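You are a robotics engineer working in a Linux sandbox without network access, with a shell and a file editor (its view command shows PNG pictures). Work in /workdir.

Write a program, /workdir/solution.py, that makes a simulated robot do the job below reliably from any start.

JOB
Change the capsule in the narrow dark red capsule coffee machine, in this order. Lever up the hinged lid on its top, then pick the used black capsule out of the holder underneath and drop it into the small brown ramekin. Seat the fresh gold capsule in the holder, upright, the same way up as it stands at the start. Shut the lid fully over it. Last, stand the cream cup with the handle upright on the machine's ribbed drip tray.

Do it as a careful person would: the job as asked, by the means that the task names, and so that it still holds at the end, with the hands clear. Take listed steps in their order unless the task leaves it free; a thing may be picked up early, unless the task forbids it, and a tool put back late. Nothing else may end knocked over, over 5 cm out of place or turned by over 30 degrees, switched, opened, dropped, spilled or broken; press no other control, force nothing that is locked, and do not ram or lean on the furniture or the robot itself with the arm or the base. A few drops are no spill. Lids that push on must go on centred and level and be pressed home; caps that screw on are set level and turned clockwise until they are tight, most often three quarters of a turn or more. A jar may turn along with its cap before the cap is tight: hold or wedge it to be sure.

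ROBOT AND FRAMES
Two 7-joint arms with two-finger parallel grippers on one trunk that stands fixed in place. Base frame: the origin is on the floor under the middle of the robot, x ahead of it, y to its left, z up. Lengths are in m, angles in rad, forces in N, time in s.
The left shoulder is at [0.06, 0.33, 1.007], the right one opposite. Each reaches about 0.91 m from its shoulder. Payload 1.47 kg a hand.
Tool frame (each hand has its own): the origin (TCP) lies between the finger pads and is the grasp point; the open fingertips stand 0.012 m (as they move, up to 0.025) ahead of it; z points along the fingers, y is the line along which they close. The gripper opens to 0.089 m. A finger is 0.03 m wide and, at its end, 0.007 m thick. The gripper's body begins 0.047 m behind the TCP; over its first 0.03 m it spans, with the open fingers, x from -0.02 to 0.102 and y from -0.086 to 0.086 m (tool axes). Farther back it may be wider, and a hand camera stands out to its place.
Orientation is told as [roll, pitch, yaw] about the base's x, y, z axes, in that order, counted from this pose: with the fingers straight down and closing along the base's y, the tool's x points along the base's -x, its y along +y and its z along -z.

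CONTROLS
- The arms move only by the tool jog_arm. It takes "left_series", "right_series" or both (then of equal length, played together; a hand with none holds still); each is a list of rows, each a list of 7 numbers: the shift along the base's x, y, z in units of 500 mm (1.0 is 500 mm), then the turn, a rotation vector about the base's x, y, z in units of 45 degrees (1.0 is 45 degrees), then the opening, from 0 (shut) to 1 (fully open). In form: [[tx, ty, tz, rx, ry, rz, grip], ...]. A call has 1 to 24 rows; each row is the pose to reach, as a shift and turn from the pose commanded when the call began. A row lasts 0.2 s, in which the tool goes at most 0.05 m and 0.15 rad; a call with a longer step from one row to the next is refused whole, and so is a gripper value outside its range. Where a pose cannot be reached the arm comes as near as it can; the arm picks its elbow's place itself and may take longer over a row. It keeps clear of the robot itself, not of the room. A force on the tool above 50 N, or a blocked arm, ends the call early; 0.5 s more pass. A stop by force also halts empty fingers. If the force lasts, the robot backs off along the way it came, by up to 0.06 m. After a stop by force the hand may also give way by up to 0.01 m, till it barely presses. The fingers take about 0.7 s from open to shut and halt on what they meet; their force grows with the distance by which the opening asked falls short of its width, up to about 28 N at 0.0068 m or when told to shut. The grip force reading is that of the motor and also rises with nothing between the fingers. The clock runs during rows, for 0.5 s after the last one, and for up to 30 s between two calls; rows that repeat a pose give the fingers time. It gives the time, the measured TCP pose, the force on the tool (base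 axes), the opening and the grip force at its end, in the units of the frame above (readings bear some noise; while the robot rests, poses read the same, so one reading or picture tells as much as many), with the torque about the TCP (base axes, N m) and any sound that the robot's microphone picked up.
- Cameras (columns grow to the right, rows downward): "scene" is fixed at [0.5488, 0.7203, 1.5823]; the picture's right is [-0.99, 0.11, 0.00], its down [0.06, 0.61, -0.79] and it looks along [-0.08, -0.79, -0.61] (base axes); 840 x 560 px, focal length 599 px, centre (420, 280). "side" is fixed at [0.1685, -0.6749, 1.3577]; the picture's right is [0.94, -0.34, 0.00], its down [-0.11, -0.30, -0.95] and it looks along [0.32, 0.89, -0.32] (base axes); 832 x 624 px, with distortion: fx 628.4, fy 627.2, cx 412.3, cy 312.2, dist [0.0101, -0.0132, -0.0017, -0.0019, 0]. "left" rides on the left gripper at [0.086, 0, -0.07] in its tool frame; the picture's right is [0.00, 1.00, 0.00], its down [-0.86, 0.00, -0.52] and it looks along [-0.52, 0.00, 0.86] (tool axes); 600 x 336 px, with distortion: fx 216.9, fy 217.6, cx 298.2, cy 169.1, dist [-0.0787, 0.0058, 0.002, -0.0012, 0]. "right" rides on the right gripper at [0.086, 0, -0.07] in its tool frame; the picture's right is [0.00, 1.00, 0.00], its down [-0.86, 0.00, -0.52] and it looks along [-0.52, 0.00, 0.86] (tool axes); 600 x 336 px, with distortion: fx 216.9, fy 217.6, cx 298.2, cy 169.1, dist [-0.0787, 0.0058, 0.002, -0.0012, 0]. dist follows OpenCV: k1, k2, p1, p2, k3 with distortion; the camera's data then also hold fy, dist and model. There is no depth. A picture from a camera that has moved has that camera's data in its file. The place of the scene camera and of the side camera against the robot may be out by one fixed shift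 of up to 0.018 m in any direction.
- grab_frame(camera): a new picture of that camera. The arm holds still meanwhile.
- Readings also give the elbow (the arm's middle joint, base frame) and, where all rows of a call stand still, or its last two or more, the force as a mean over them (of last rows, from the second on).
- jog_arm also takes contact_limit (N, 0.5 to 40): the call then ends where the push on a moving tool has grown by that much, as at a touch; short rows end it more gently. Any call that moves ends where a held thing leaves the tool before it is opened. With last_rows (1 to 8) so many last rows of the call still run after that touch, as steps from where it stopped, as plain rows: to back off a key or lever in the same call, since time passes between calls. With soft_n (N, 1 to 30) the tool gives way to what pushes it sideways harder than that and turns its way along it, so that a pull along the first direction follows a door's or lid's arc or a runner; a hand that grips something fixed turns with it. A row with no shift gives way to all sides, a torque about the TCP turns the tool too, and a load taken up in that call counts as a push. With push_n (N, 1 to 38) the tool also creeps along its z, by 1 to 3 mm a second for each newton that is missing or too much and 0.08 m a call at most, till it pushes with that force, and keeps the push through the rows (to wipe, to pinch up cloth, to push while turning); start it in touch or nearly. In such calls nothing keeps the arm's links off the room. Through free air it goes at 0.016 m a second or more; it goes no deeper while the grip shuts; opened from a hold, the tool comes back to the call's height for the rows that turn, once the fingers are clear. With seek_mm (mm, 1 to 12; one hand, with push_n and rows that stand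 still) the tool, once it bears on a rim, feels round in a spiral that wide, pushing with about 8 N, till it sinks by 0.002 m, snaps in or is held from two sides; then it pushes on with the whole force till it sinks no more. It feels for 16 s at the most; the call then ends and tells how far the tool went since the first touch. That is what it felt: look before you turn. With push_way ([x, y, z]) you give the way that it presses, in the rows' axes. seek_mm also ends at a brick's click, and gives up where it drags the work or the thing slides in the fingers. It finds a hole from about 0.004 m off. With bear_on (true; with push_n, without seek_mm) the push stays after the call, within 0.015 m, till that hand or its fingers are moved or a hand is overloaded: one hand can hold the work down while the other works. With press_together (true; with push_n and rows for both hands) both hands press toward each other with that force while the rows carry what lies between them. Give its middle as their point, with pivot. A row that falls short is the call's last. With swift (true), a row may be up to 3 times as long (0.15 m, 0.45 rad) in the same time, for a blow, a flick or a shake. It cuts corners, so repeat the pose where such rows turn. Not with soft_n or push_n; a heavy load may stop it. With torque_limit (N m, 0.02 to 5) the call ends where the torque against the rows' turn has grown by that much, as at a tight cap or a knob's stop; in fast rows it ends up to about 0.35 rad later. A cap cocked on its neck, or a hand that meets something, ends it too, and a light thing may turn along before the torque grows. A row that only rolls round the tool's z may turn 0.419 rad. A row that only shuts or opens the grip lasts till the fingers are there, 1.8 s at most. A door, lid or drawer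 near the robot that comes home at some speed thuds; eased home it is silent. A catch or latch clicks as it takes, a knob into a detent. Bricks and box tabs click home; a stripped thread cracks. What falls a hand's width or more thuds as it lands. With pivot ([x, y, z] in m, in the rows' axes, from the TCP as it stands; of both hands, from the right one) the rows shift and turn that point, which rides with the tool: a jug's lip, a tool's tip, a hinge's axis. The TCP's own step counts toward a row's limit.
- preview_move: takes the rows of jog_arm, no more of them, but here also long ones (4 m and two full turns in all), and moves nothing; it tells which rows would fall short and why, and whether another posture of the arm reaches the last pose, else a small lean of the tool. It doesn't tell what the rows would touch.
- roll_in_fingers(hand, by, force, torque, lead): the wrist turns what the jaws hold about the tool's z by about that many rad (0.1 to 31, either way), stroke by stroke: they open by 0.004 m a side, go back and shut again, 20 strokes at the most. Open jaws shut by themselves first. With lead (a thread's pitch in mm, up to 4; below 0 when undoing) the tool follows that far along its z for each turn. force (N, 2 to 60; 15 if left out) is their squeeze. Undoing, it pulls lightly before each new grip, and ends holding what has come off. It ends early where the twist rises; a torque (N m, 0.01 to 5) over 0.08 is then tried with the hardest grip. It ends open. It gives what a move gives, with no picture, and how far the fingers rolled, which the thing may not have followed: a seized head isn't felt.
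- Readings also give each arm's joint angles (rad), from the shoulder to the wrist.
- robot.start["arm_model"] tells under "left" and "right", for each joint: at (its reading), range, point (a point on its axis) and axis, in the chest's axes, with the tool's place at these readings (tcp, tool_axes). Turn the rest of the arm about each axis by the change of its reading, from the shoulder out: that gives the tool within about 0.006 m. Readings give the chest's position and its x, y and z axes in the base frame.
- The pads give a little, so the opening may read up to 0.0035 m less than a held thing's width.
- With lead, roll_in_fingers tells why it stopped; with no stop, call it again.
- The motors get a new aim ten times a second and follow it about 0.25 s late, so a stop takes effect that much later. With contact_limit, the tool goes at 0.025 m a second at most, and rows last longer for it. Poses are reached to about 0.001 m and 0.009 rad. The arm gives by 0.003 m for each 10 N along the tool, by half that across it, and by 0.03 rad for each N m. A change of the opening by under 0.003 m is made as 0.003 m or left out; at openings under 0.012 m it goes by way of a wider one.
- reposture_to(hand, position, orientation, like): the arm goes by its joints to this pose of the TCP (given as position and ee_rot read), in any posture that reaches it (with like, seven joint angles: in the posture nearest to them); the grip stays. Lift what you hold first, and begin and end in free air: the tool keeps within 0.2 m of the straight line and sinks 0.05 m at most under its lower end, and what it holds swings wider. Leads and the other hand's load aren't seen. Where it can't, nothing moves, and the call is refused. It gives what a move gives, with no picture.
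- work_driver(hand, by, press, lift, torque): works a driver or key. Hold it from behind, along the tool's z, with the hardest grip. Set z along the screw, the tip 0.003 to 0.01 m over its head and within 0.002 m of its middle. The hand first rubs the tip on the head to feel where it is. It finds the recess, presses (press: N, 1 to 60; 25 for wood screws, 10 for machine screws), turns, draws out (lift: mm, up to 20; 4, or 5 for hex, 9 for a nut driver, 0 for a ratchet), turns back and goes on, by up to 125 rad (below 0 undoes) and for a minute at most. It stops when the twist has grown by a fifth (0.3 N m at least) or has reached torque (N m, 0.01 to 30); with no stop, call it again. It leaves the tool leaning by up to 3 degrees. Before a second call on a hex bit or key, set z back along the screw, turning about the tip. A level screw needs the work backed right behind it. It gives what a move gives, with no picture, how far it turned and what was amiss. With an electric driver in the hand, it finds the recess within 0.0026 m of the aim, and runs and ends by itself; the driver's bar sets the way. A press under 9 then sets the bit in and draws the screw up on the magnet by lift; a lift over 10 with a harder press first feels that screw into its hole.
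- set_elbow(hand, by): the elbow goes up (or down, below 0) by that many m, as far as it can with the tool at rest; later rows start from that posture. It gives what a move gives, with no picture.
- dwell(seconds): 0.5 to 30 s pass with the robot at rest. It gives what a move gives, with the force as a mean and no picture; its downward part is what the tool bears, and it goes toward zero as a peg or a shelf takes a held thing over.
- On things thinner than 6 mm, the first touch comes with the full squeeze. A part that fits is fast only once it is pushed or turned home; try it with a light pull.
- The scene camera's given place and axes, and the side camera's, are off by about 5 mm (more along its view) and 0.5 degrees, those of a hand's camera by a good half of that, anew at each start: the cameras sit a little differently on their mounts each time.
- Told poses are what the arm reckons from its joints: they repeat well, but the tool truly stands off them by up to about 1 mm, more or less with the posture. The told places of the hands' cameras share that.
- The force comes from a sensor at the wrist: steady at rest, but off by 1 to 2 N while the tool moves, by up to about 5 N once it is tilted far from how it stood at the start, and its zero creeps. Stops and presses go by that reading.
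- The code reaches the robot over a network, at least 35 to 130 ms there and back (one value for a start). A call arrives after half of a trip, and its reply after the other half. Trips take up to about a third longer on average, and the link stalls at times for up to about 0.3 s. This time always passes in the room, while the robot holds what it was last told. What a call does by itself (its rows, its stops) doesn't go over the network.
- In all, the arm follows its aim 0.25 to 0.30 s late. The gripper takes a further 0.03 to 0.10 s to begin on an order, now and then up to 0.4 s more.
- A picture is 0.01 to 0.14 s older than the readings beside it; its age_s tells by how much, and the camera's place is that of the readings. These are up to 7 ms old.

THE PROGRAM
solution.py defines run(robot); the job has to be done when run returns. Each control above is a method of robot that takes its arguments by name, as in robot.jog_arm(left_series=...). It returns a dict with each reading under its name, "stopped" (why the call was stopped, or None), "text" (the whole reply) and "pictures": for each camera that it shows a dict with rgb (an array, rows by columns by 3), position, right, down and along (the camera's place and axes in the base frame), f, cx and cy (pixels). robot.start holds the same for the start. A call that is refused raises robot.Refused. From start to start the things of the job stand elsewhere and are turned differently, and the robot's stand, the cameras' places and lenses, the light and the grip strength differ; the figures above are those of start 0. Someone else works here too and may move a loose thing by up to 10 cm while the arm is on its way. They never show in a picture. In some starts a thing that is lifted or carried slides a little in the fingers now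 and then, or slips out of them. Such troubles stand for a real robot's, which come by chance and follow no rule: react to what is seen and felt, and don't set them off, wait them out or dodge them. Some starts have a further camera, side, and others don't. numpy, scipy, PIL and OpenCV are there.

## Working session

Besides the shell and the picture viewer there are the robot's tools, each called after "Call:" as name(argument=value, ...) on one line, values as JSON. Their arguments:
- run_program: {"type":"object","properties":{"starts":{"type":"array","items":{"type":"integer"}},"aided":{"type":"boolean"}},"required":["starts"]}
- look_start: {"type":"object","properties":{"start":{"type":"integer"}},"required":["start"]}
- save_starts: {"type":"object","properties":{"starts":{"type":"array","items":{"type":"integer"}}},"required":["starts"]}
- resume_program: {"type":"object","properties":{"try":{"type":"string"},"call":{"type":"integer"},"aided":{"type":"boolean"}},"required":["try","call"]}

Start 0 reads:
t: 0.0
left_position: [0.283, 0.1507, 1.3116]
left_ee_rot: [-0.002, -0.002, 0.001]
left_ft_force: [0.0, 0.0, 0.0]
left_torque: [0.0, 0.0, 0.0]
left_finger_gap: 0.0889
left_gripper_force: 0.1
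left_joint angles: [0.855, -0.286, -0.115, 1.264, -0.038, 2.161, -2.416]
left_elbow: [0.0428, 0.359, 1.3028]
right_position: [0.3116, -0.0738, 1.3112]
right_ee_rot: [0.002, 0.0, 0.0]
right_ft_force: [0.0, 0.0, 0.0]
right_torque: [0.0, 0.0, 0.0]
right_finger_gap: 0.0889
right_gripper_force: 0.1
right_joint angles: [0.574, -0.033, 0.208, 1.007, 0.009, 2.166, -2.354]
right_elbow: [0.0888, -0.298, 1.302]
chest position: [-0.0002, -0.0002, 1.007]
chest axes: [[1.0, -0.0004, 0.0], [0.0004, 1.0, 0.0], [0.0, 0.0, 1.0]]
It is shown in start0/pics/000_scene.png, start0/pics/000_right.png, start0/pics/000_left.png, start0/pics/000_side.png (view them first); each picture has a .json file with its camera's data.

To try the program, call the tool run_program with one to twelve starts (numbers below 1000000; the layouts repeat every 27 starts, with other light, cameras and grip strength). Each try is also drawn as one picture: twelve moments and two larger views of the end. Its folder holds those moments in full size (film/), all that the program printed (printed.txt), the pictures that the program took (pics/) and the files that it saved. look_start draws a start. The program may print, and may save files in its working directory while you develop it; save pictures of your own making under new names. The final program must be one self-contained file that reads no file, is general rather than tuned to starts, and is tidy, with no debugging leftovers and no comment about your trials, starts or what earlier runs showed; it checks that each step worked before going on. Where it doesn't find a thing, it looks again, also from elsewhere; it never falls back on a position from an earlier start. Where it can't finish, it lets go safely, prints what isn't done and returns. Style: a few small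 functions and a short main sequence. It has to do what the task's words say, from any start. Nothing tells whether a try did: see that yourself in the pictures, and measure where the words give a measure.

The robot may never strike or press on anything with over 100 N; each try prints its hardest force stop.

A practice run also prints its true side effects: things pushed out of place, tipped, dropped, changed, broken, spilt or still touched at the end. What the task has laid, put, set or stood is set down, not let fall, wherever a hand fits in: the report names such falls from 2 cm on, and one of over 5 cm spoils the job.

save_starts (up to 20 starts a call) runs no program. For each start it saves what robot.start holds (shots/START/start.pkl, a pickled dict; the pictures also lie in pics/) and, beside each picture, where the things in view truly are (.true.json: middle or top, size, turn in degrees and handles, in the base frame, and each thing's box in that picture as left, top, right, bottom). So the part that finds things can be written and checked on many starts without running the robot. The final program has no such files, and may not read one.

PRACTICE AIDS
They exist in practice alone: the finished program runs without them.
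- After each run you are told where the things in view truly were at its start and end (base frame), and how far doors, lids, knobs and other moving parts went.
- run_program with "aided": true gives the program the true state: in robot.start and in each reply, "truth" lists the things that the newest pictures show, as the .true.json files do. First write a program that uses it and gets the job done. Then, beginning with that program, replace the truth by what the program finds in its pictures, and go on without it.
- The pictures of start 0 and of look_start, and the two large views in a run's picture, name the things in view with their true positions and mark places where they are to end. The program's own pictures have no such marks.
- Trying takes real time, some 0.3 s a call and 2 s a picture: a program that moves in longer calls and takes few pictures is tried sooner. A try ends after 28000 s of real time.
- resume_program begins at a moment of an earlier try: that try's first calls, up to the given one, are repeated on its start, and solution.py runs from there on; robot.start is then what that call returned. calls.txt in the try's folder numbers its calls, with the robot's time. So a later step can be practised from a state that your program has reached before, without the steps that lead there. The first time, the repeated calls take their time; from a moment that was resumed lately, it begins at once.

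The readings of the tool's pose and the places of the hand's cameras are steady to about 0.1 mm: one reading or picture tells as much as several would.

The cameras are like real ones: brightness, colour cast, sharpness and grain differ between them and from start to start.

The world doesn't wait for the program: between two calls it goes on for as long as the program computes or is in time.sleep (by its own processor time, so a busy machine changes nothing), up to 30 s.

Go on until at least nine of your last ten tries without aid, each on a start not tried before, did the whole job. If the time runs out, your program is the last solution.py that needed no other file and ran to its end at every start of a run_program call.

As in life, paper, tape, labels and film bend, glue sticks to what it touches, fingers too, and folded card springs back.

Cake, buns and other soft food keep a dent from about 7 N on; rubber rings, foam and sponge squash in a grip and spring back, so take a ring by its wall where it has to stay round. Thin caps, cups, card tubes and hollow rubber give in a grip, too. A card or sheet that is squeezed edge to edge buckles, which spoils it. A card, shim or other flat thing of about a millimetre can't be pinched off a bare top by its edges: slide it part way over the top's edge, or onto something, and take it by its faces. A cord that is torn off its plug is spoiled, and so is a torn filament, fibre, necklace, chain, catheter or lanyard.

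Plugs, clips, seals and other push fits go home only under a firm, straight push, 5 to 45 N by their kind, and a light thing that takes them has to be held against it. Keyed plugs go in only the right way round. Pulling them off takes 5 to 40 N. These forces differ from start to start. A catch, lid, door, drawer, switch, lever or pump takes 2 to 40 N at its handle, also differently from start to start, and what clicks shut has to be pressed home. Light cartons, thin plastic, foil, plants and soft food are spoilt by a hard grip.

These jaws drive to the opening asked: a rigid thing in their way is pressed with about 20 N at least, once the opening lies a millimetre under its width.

```bash
cd /workdir; ls -laR . | head -60; cat start0/pics/*.json; nproc; free -g
```

```text
.:
total 16
drwxr-xr-x  4 agent agent 4096 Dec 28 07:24 .
drwxr-xr-x 22 root  root  4096 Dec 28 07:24 ..
drwxr-xr-x  2 agent agent 4096 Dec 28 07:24 pics
drwxr-xr-x  3 agent agent 4096 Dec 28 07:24 start0

./pics:
total 8
drwxr-xr-x 2 agent agent 4096 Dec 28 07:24 .
drwxr-xr-x 4 agent agent 4096 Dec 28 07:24 ..

./start0:
total 12
drwxr-xr-x 3 agent agent 4096 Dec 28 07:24 .
drwxr-xr-x 4 agent agent 4096 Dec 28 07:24 ..
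drwxr-xr-x 2 agent agent 4096 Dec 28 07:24 pics

./start0/pics:
total 2052
drwxr-xr-x 2 agent agent   4096 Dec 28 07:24 .
drwxr-xr-x 3 agent agent   4096 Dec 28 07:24 ..
-rw-r--r-- 1 agent agent    272 Jan  1  1970 000_left.json
-rw-r--r-- 1 agent agent 270395 Jan  1  1970 000_left.png
-rw-r--r-- 1 agent agent    274 Jan  1  1970 000_right.json
-rw-r--r-- 1 agent agent 308455 Jan  1  1970 000_right.png
-rw-r--r-- 1 agent agent    196 Jan  1  1970 000_scene.json
-rw-r--r-- 1 agent agent 822276 Jan  1  1970 000_scene.png
-rw-r--r-- 1 agent agent    277 Jan  1  1970 000_side.json
-rw-r--r-- 1 agent agent 664439 Jan  1  1970 000_side.png
{"position": [0.1961, 0.1505, 1.383], "right": [-0.0022, 1.0, -0.0018], "down": [0.8548, 0.0028, 0.519], "along": [0.519, -0.0004, -0.8548], "f": 216.9, "cx": 298.2, "cy": 169.1, "fy": 217.6, "dist": [-0.0787, 0.0058, 0.002, -0.0012, 0], "model": "radial", "age_s": 0.103}{"position": [0.2248, -0.0739, 1.3822], "right": [0.0009, 1.0, 0.0008], "down": [0.8549, -0.0012, 0.5187], "along": [0.5187, 0.0002, -0.8549], "f": 216.9, "cx": 298.2, "cy": 169.1, "fy": 217.6, "dist": [-0.0787, 0.0058, 0.002, -0.0012, 0], "model": "radial", "age_s": 0.106}{"position": [0.5488, 0.7203, 1.5823], "right": [-0.9944, 0.1056, 0.0], "down": [0.0648, 0.6097, -0.79], "along": [-0.0835, -0.7856, -0.6131], "f": 598.7, "cx": 420.0, "cy": 280.0, "age_s": 0.102}{"position": [0.1685, -0.6749, 1.3577], "right": [0.9414, -0.3374, 0.0], "down": [-0.1069, -0.2982, -0.9485], "along": [0.32, 0.8929, -0.3168], "f": 628.4, "cx": 412.3, "cy": 312.2, "fy": 627.2, "dist": [0.0101, -0.0132, -0.0017, -0.0019, 0], "model": "radial", "age_s": 0.125}2
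               total        used        free      shared  buff/cache   available
Mem:               3           0           3           0           0           3
Swap:              0           0           0
```

View /workdir/start0/pics/000_scene.png

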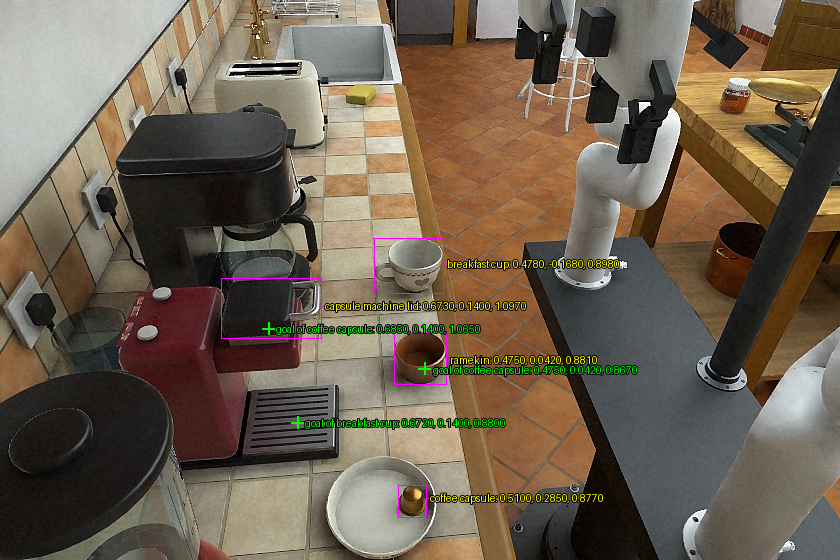

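View /workdir/start0/pics/000_side.png

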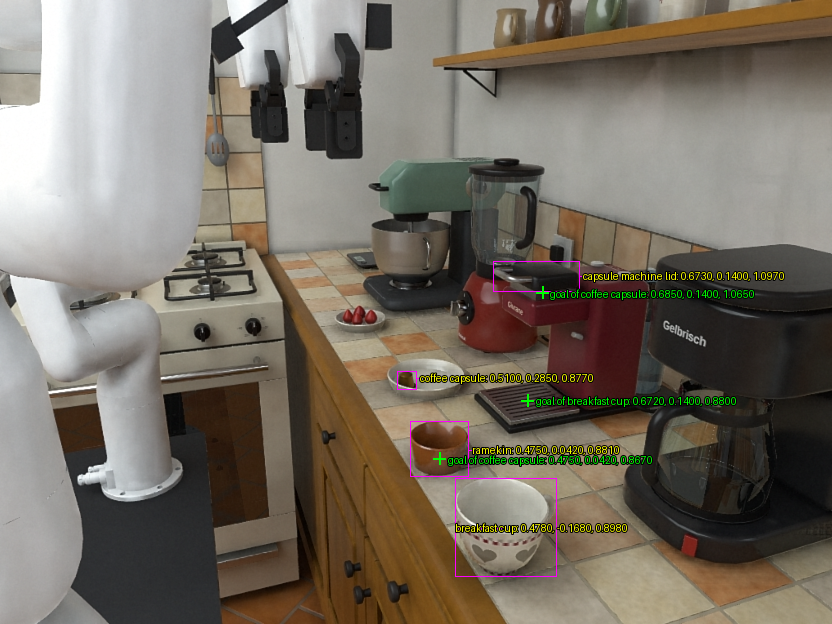

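View /workdir/start0/pics/000_left.png

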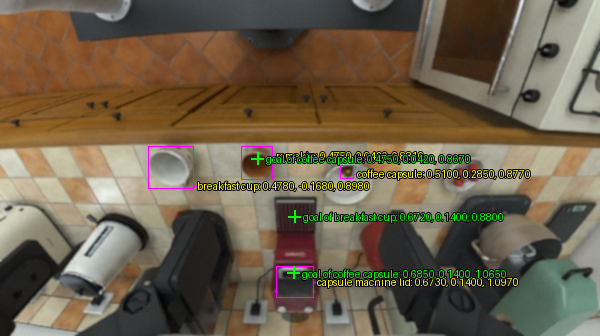

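View /workdir/start0/pics/000_right.png

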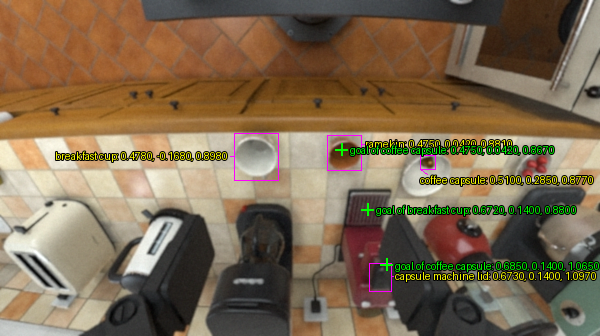

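Call:
save_starts(starts=[0,1,2,3,4,5,6,7,8,9,10,11,12,13,14,15,16,17,18,19])

```text
shots/0: start.pkl, pics/000_scene.true.json, pics/000_right.true.json, pics/000_left.true.json, pics/000_side.true.json
shots/1: start.pkl, pics/000_scene.true.json, pics/000_right.true.json, pics/000_left.true.json, pics/000_side.true.json
shots/2: start.pkl, pics/000_scene.true.json, pics/000_right.true.json, pics/000_left.true.json, pics/000_side.true.json
shots/3: start.pkl, pics/000_scene.true.json, pics/000_right.true.json, pics/000_left.true.json, pics/000_side.true.json
shots/4: start.pkl, pics/000_scene.true.json, pics/000_right.true.json, pics/000_left.true.json, pics/000_side.true.json
shots/5: start.pkl, pics/000_scene.true.json, pics/000_right.true.json, pics/000_left.true.json, pics/000_side.true.json
shots/6: start.pkl, pics/000_scene.true.json, pics/000_right.true.json, pics/000_left.true.json, pics/000_side.true.json
shots/7: start.pkl, pics/000_scene.true.json, pics/000_right.true.json, pics/000_left.true.json, pics/000_side.true.json
shots/8: start.pkl, pics/000_scene.true.json, pics/000_right.true.json, pics/000_left.true.json, pics/000_side.true.json
shots/9: start.pkl, pics/000_scene.true.json, pics/000_right.true.json, pics/000_left.true.json, pics/000_side.true.json
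shots/10: start.pkl, pics/000_scene.true.json, pics/000_right.true.json, pics/000_left.true.json, pics/000_side.true.json
shots/11: start.pkl, pics/000_scene.true.json, pics/000_right.true.json, pics/000_left.true.json, pics/000_side.true.json
shots/12: start.pkl, pics/000_scene.true.json, pics/000_right.true.json, pics/000_left.true.json, pics/000_side.true.json
shots/13: start.pkl, pics/000_scene.true.json, pics/000_right.true.json, pics/000_left.true.json, pics/000_side.true.json
shots/14: start.pkl, pics/000_scene.true.json, pics/000_right.true.json, pics/000_left.true.json, pics/000_side.true.json
shots/15: start.pkl, pics/000_scene.true.json, pics/000_right.true.json, pics/000_left.true.json, pics/000_side.true.json
shots/16: start.pkl, pics/000_scene.true.json, pics/000_right.true.json, pics/000_left.true.json, pics/000_side.true.json
shots/17: start.pkl, pics/000_scene.true.json, pics/000_right.true.json, pics/000_left.true.json, pics/000_side.true.json
shots/18: start.pkl, pics/000_scene.true.json, pics/000_right.true.json, pics/000_left.true.json, pics/000_side.true.json
shots/19: start.pkl, pics/000_scene.true.json, pics/000_right.true.json, pics/000_left.true.json, pics/000_side.true.json
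```

Call:
save_starts(starts=[20,21,22,23,24,25,26,27,28,29,30,31,32,33,34,35,36,37,38,39])

```text
shots/20: start.pkl, pics/000_scene.true.json, pics/000_right.true.json, pics/000_left.true.json, pics/000_side.true.json
shots/21: start.pkl, pics/000_scene.true.json, pics/000_right.true.json, pics/000_left.true.json, pics/000_side.true.json
shots/22: start.pkl, pics/000_scene.true.json, pics/000_right.true.json, pics/000_left.true.json, pics/000_side.true.json
shots/23: start.pkl, pics/000_scene.true.json, pics/000_right.true.json, pics/000_left.true.json, pics/000_side.true.json
shots/24: start.pkl, pics/000_scene.true.json, pics/000_right.true.json, pics/000_left.true.json, pics/000_side.true.json
shots/25: start.pkl, pics/000_scene.true.json, pics/000_right.true.json, pics/000_left.true.json, pics/000_side.true.json
shots/26: start.pkl, pics/000_scene.true.json, pics/000_right.true.json, pics/000_left.true.json, pics/000_side.true.json
shots/27: start.pkl, pics/000_scene.true.json, pics/000_right.true.json, pics/000_left.true.json, pics/000_side.true.json
shots/28: start.pkl, pics/000_scene.true.json, pics/000_right.true.json, pics/000_left.true.json, pics/000_side.true.json
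shots/29: start.pkl, pics/000_scene.true.json, pics/000_right.true.json, pics/000_left.true.json, pics/000_side.true.json
shots/30: start.pkl, pics/000_scene.true.json, pics/000_right.true.json, pics/000_left.true.json, pics/000_side.true.json
shots/31: start.pkl, pics/000_scene.true.json, pics/000_right.true.json, pics/000_left.true.json, pics/000_side.true.json
shots/32: start.pkl, pics/000_scene.true.json, pics/000_right.true.json, pics/000_left.true.json, pics/000_side.true.json
shots/33: start.pkl, pics/000_scene.true.json, pics/000_right.true.json, pics/000_left.true.json, pics/000_side.true.json
shots/34: start.pkl, pics/000_scene.true.json, pics/000_right.true.json, pics/000_left.true.json, pics/000_side.true.json
shots/35: start.pkl, pics/000_scene.true.json, pics/000_right.true.json, pics/000_left.true.json, pics/000_side.true.json
shots/36: start.pkl, pics/000_scene.true.json, pics/000_right.true.json, pics/000_left.true.json, pics/000_side.true.json
shots/37: start.pkl, pics/000_scene.true.json, pics/000_right.true.json, pics/000_left.true.json, pics/000_side.true.json
shots/38: start.pkl, pics/000_scene.true.json, pics/000_right.true.json, pics/000_left.true.json, pics/000_side.true.json
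shots/39: start.pkl, pics/000_scene.true.json, pics/000_right.true.json, pics/000_left.true.json, pics/000_side.true.json
```

```bash
cd /workdir; ls shots/0 shots/0/pics shots/1/pics; cat shots/0/pics/000_scene.true.json; echo; python3 -c "
import pickle
d=pickle.load(open('shots/0/start.pkl','rb'))
for k,v in d.items():
    if k=='pictures':
        for c,p in v.items(): print(c,{a:(b.shape if hasattr(b,'shape') and a=='rgb' else b) for a,b in p.items()})
    else: print(k,repr(v))
"; python3 -V; pip list 2>/dev/null
```

```text
shots/0:
pics
start.pkl

shots/0/pics:
000_left.json
000_left.png
000_left.true.json
000_right.json
000_right.png
000_right.true.json
000_scene.json
000_scene.png
000_scene.true.json
000_side.json
000_side.png
000_side.true.json

shots/1/pics:
000_left.json
000_left.png
000_left.true.json
000_right.json
000_right.png
000_right.true.json
000_scene.json
000_scene.png
000_scene.true.json
000_side.json
000_side.png
000_side.true.json
{"time_s": 0.0, "things": [{"name": "capsule machine lid", "centre": [0.673, 0.14, 1.097], "handles": [[0.615, 0.14, 1.098]], "moves": "turns", "axis": [0.0, 1.0, 0.0], "pivot": [0.728, 0.14, 1.092], "now": -0.0, "shut_open": [0.0, 80.0], "box": [221, 278, 321, 338]}, {"name": "ramekin", "centre": [0.475, 0.042, 0.881], "size": [0.082, 0.082, 0.042], "yaw": 22.0, "tilt": 0, "foot_top_z": [0.86, 0.902], "box": [394, 332, 446, 384]}, {"name": "coffee capsule", "centre": [0.51, 0.285, 0.877], "size": [0.037, 0.035, 0.027], "yaw": 180.0, "tilt": 0, "foot_top_z": [0.864, 0.891], "box": [398, 485, 426, 517]}, {"name": "capsule holder", "top": [0.685, 0.14, 1.065], "size": [0.044, 0.044], "yaw": -90.0}, {"name": "breakfast cup", "centre": [0.478, -0.168, 0.898], "size": [0.132, 0.095, 0.077], "yaw": 11.0, "tilt": 0, "foot_top_z":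 [0.86, 0.937], "box": [374, 238, 443, 293]}, {"name": "capsule machine drip tray", "top": [0.672, 0.14, 0.88], "size": [0.1, 0.11], "yaw": -90.0}]}
stopped None
text 't: 0.0\nleft_position: [0.283, 0.1507, 1.3116]\nleft_ee_rot: [-0.002, -0.002, 0.001]\nleft_ft_force: [0.0, 0.0, 0.0]\nleft_torque: [0.0, 0.0, 0.0]\nleft_finger_gap: 0.0889\nleft_gripper_force: 0.1\nleft_joint angles: [0.855, -0.286, -0.115, 1.264, -0.038, 2.161, -2.416]\nleft_elbow: [0.0428, 0.359, 1.3028]\nright_position: [0.3116, -0.0738, 1.3112]\nright_ee_rot: [0.002, 0.0, 0.0]\nright_ft_force: [0.0, 0.0, 0.0]\nright_torque: [0.0, 0.0, 0.0]\nright_finger_gap: 0.0889\nright_gripper_force: 0.1\nright_joint angles: [0.574, -0.033, 0.208, 1.007, 0.009, 2.166, -2.354]\nright_elbow: [0.0888, -0.298, 1.302]\nchest position: [-0.0002, -0.0002, 1.007]\nchest axes: [[1.0, -0.0004, 0.0], [0.0004, 1.0, 0.0], [0.0, 0.0, 1.0]]'
t 0.0
left_position [0.283, 0.1507, 1.3116]
left_ee_rot [-0.002, -0.002, 0.001]
left_ft_force [0.0, 0.0, 0.0]
left_torque [0.0, 0.0, 0.0]
left_finger_gap 0.0889
left_gripper_force 0.1
left_joint angles [0.855, -0.286, -0.115, 1.264, -0.038, 2.161, -2.416]
left_elbow [0.0428, 0.359, 1.3028]
right_position [0.3116, -0.0738, 1.3112]
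right_ee_rot [0.002, 0.0, 0.0]
right_ft_force [0.0, 0.0, 0.0]
right_torque [0.0, 0.0, 0.0]
right_finger_gap 0.0889
right_gripper_force 0.1
right_joint angles [0.574, -0.033, 0.208, 1.007, 0.009, 2.166, -2.354]
right_elbow [0.0888, -0.298, 1.302]
chest position [-0.0002, -0.0002, 1.007]
chest axes [[1.0, -0.0004, 0.0], [0.0004, 1.0, 0.0], [0.0, 0.0, 1.0]]
scene {'position': array([0.5488, 0.7203, 1.5823]), 'right': array([-0.9944,  0.1056,  0.    ]), 'down': array([ 0.0648,  0.6097, -0.79  ]), 'along': array([-0.0835, -0.7856, -0.6131]), 'f': 598.7, 'cx': 420.0, 'cy': 280.0, 'age_s': 0.102, 'rgb': (560, 840, 3)}
right {'position': array([ 0.2248, -0.0739,  1.3822]), 'right': array([9.e-04, 1.e+00, 8.e-04]), 'down': array([ 0.8549, -0.0012,  0.5187]), 'along': array([ 5.187e-01,  2.000e-04, -8.549e-01]), 'f': 216.9, 'cx': 298.2, 'cy': 169.1, 'fy': 217.6, 'dist': array([-0.0787,  0.0058,  0.002 , -0.0012,  0.    ]), 'model': 'radial', 'age_s': 0.106, 'rgb': (336, 600, 3)}
left {'position': array([0.1961, 0.1505, 1.383 ]), 'right': array([-0.0022,  1.    , -0.0018]), 'down': array([0.8548, 0.0028, 0.519 ]), 'along': array([ 5.190e-01, -4.000e-04, -8.548e-01]), 'f': 216.9, 'cx': 298.2, 'cy': 169.1, 'fy': 217.6, 'dist': array([-0.0787,  0.0058,  0.002 , -0.0012,  0.    ]), 'model': 'radial', 'age_s': 0.103, 'rgb': (336, 600, 3)}
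side {'position': array([ 0.1685, -0.6749,  1.3577]), 'right': array([ 0.9414, -0.3374,  0.    ]), 'down': array([-0.1069, -0.2982, -0.9485]), 'along': array([ 0.32  ,  0.8929, -0.3168]), 'f': 628.4, 'cx': 412.3, 'cy': 312.2, 'fy': 627.2, 'dist': array([ 0.0101, -0.0132, -0.0017, -0.0019,  0.    ]), 'model': 'radial', 'age_s': 0.125, 'rgb': (624, 832, 3)}
arm_model {'left': {'at': [0.85451, -0.28693, -0.11484, 1.26379, -0.03857, 2.16072, -2.41606], 'range': [[-3.05433, 3.05433], [-2.02458, 2.05949], [-3.05433, 3.05433], [-0.05236, 3.15905], [-3.05433, 3.05433], [-1.65806, 3.10669], [-3.05433, 3.05433]], 'point': [[0.06, 0.33, 0.0], [0.06, 0.33, 0.0], [0.0055, 0.3926, 0.281], [0.0429, 0.3588, 0.2958], [0.2257, 0.2016, 0.5511], [0.2257, 0.2016, 0.5511], [0.2828, 0.1512, 0.4543]], 'axis': [[0.0, 0.0, -1.0], [0.7543, 0.6565, 0.0], [0.1858, -0.2135, -0.9591], [0.6772, 0.7351, -0.0324], [-0.6225, 0.5489, -0.5579], [0.6616, 0.7499, -0.0004], [-0.0012, 0.0016, 1.0]], 'slides': [False, False, False, False, False, False, False], 'tcp': [0.283, 0.151, 0.3045], 'tool_axes': [[-1.0, -0.0026, -0.0012], [-0.0026, 1.0, -0.0016], [0.0012, -0.0016, -1.0]]}, 'right': {'at': [0.57474, -0.03351, 0.20804, 1.0074, 0.00908, 2.1656, -2.35375], 'range': [[-3.05433, 3.05433], [-2.02458, 2.05949], [-3.05433, 3.05433], [-0.05236, 3.15905], [-3.05433, 3.05433], [-1.65806, 3.10669], [-3.05433, 3.05433]], 'point': [[0.06, -0.33, 0.0], [0.06, -0.33, 0.0], [0.0518, -0.3353, 0.2928], [0.089, -0.2983, 0.2946], [0.2578, -0.1279, 0.551], [0.2578, -0.1279, 0.551], [0.3115, -0.0739, 0.4541]], 'axis': [[0.0, 0.0, 1.0], [-0.5436, 0.8394, 0.0], [-0.0281, -0.0182, 0.9994], [-0.7051, 0.7091, -0.0069], [0.5841, 0.5862, 0.5614], [-0.7087, 0.7055, 0.0005], [0.0006, 0.0013, -1.0]], 'slides': [False, False, False, False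, False, False, False], 'tcp': [0.3116, -0.0737, 0.3043], 'tool_axes': [[-1.0, 0.0002, -0.0006], [0.0002, 1.0, 0.0013], [0.0006, 0.0013, -1.0]]}}
Python 3.13.15
```

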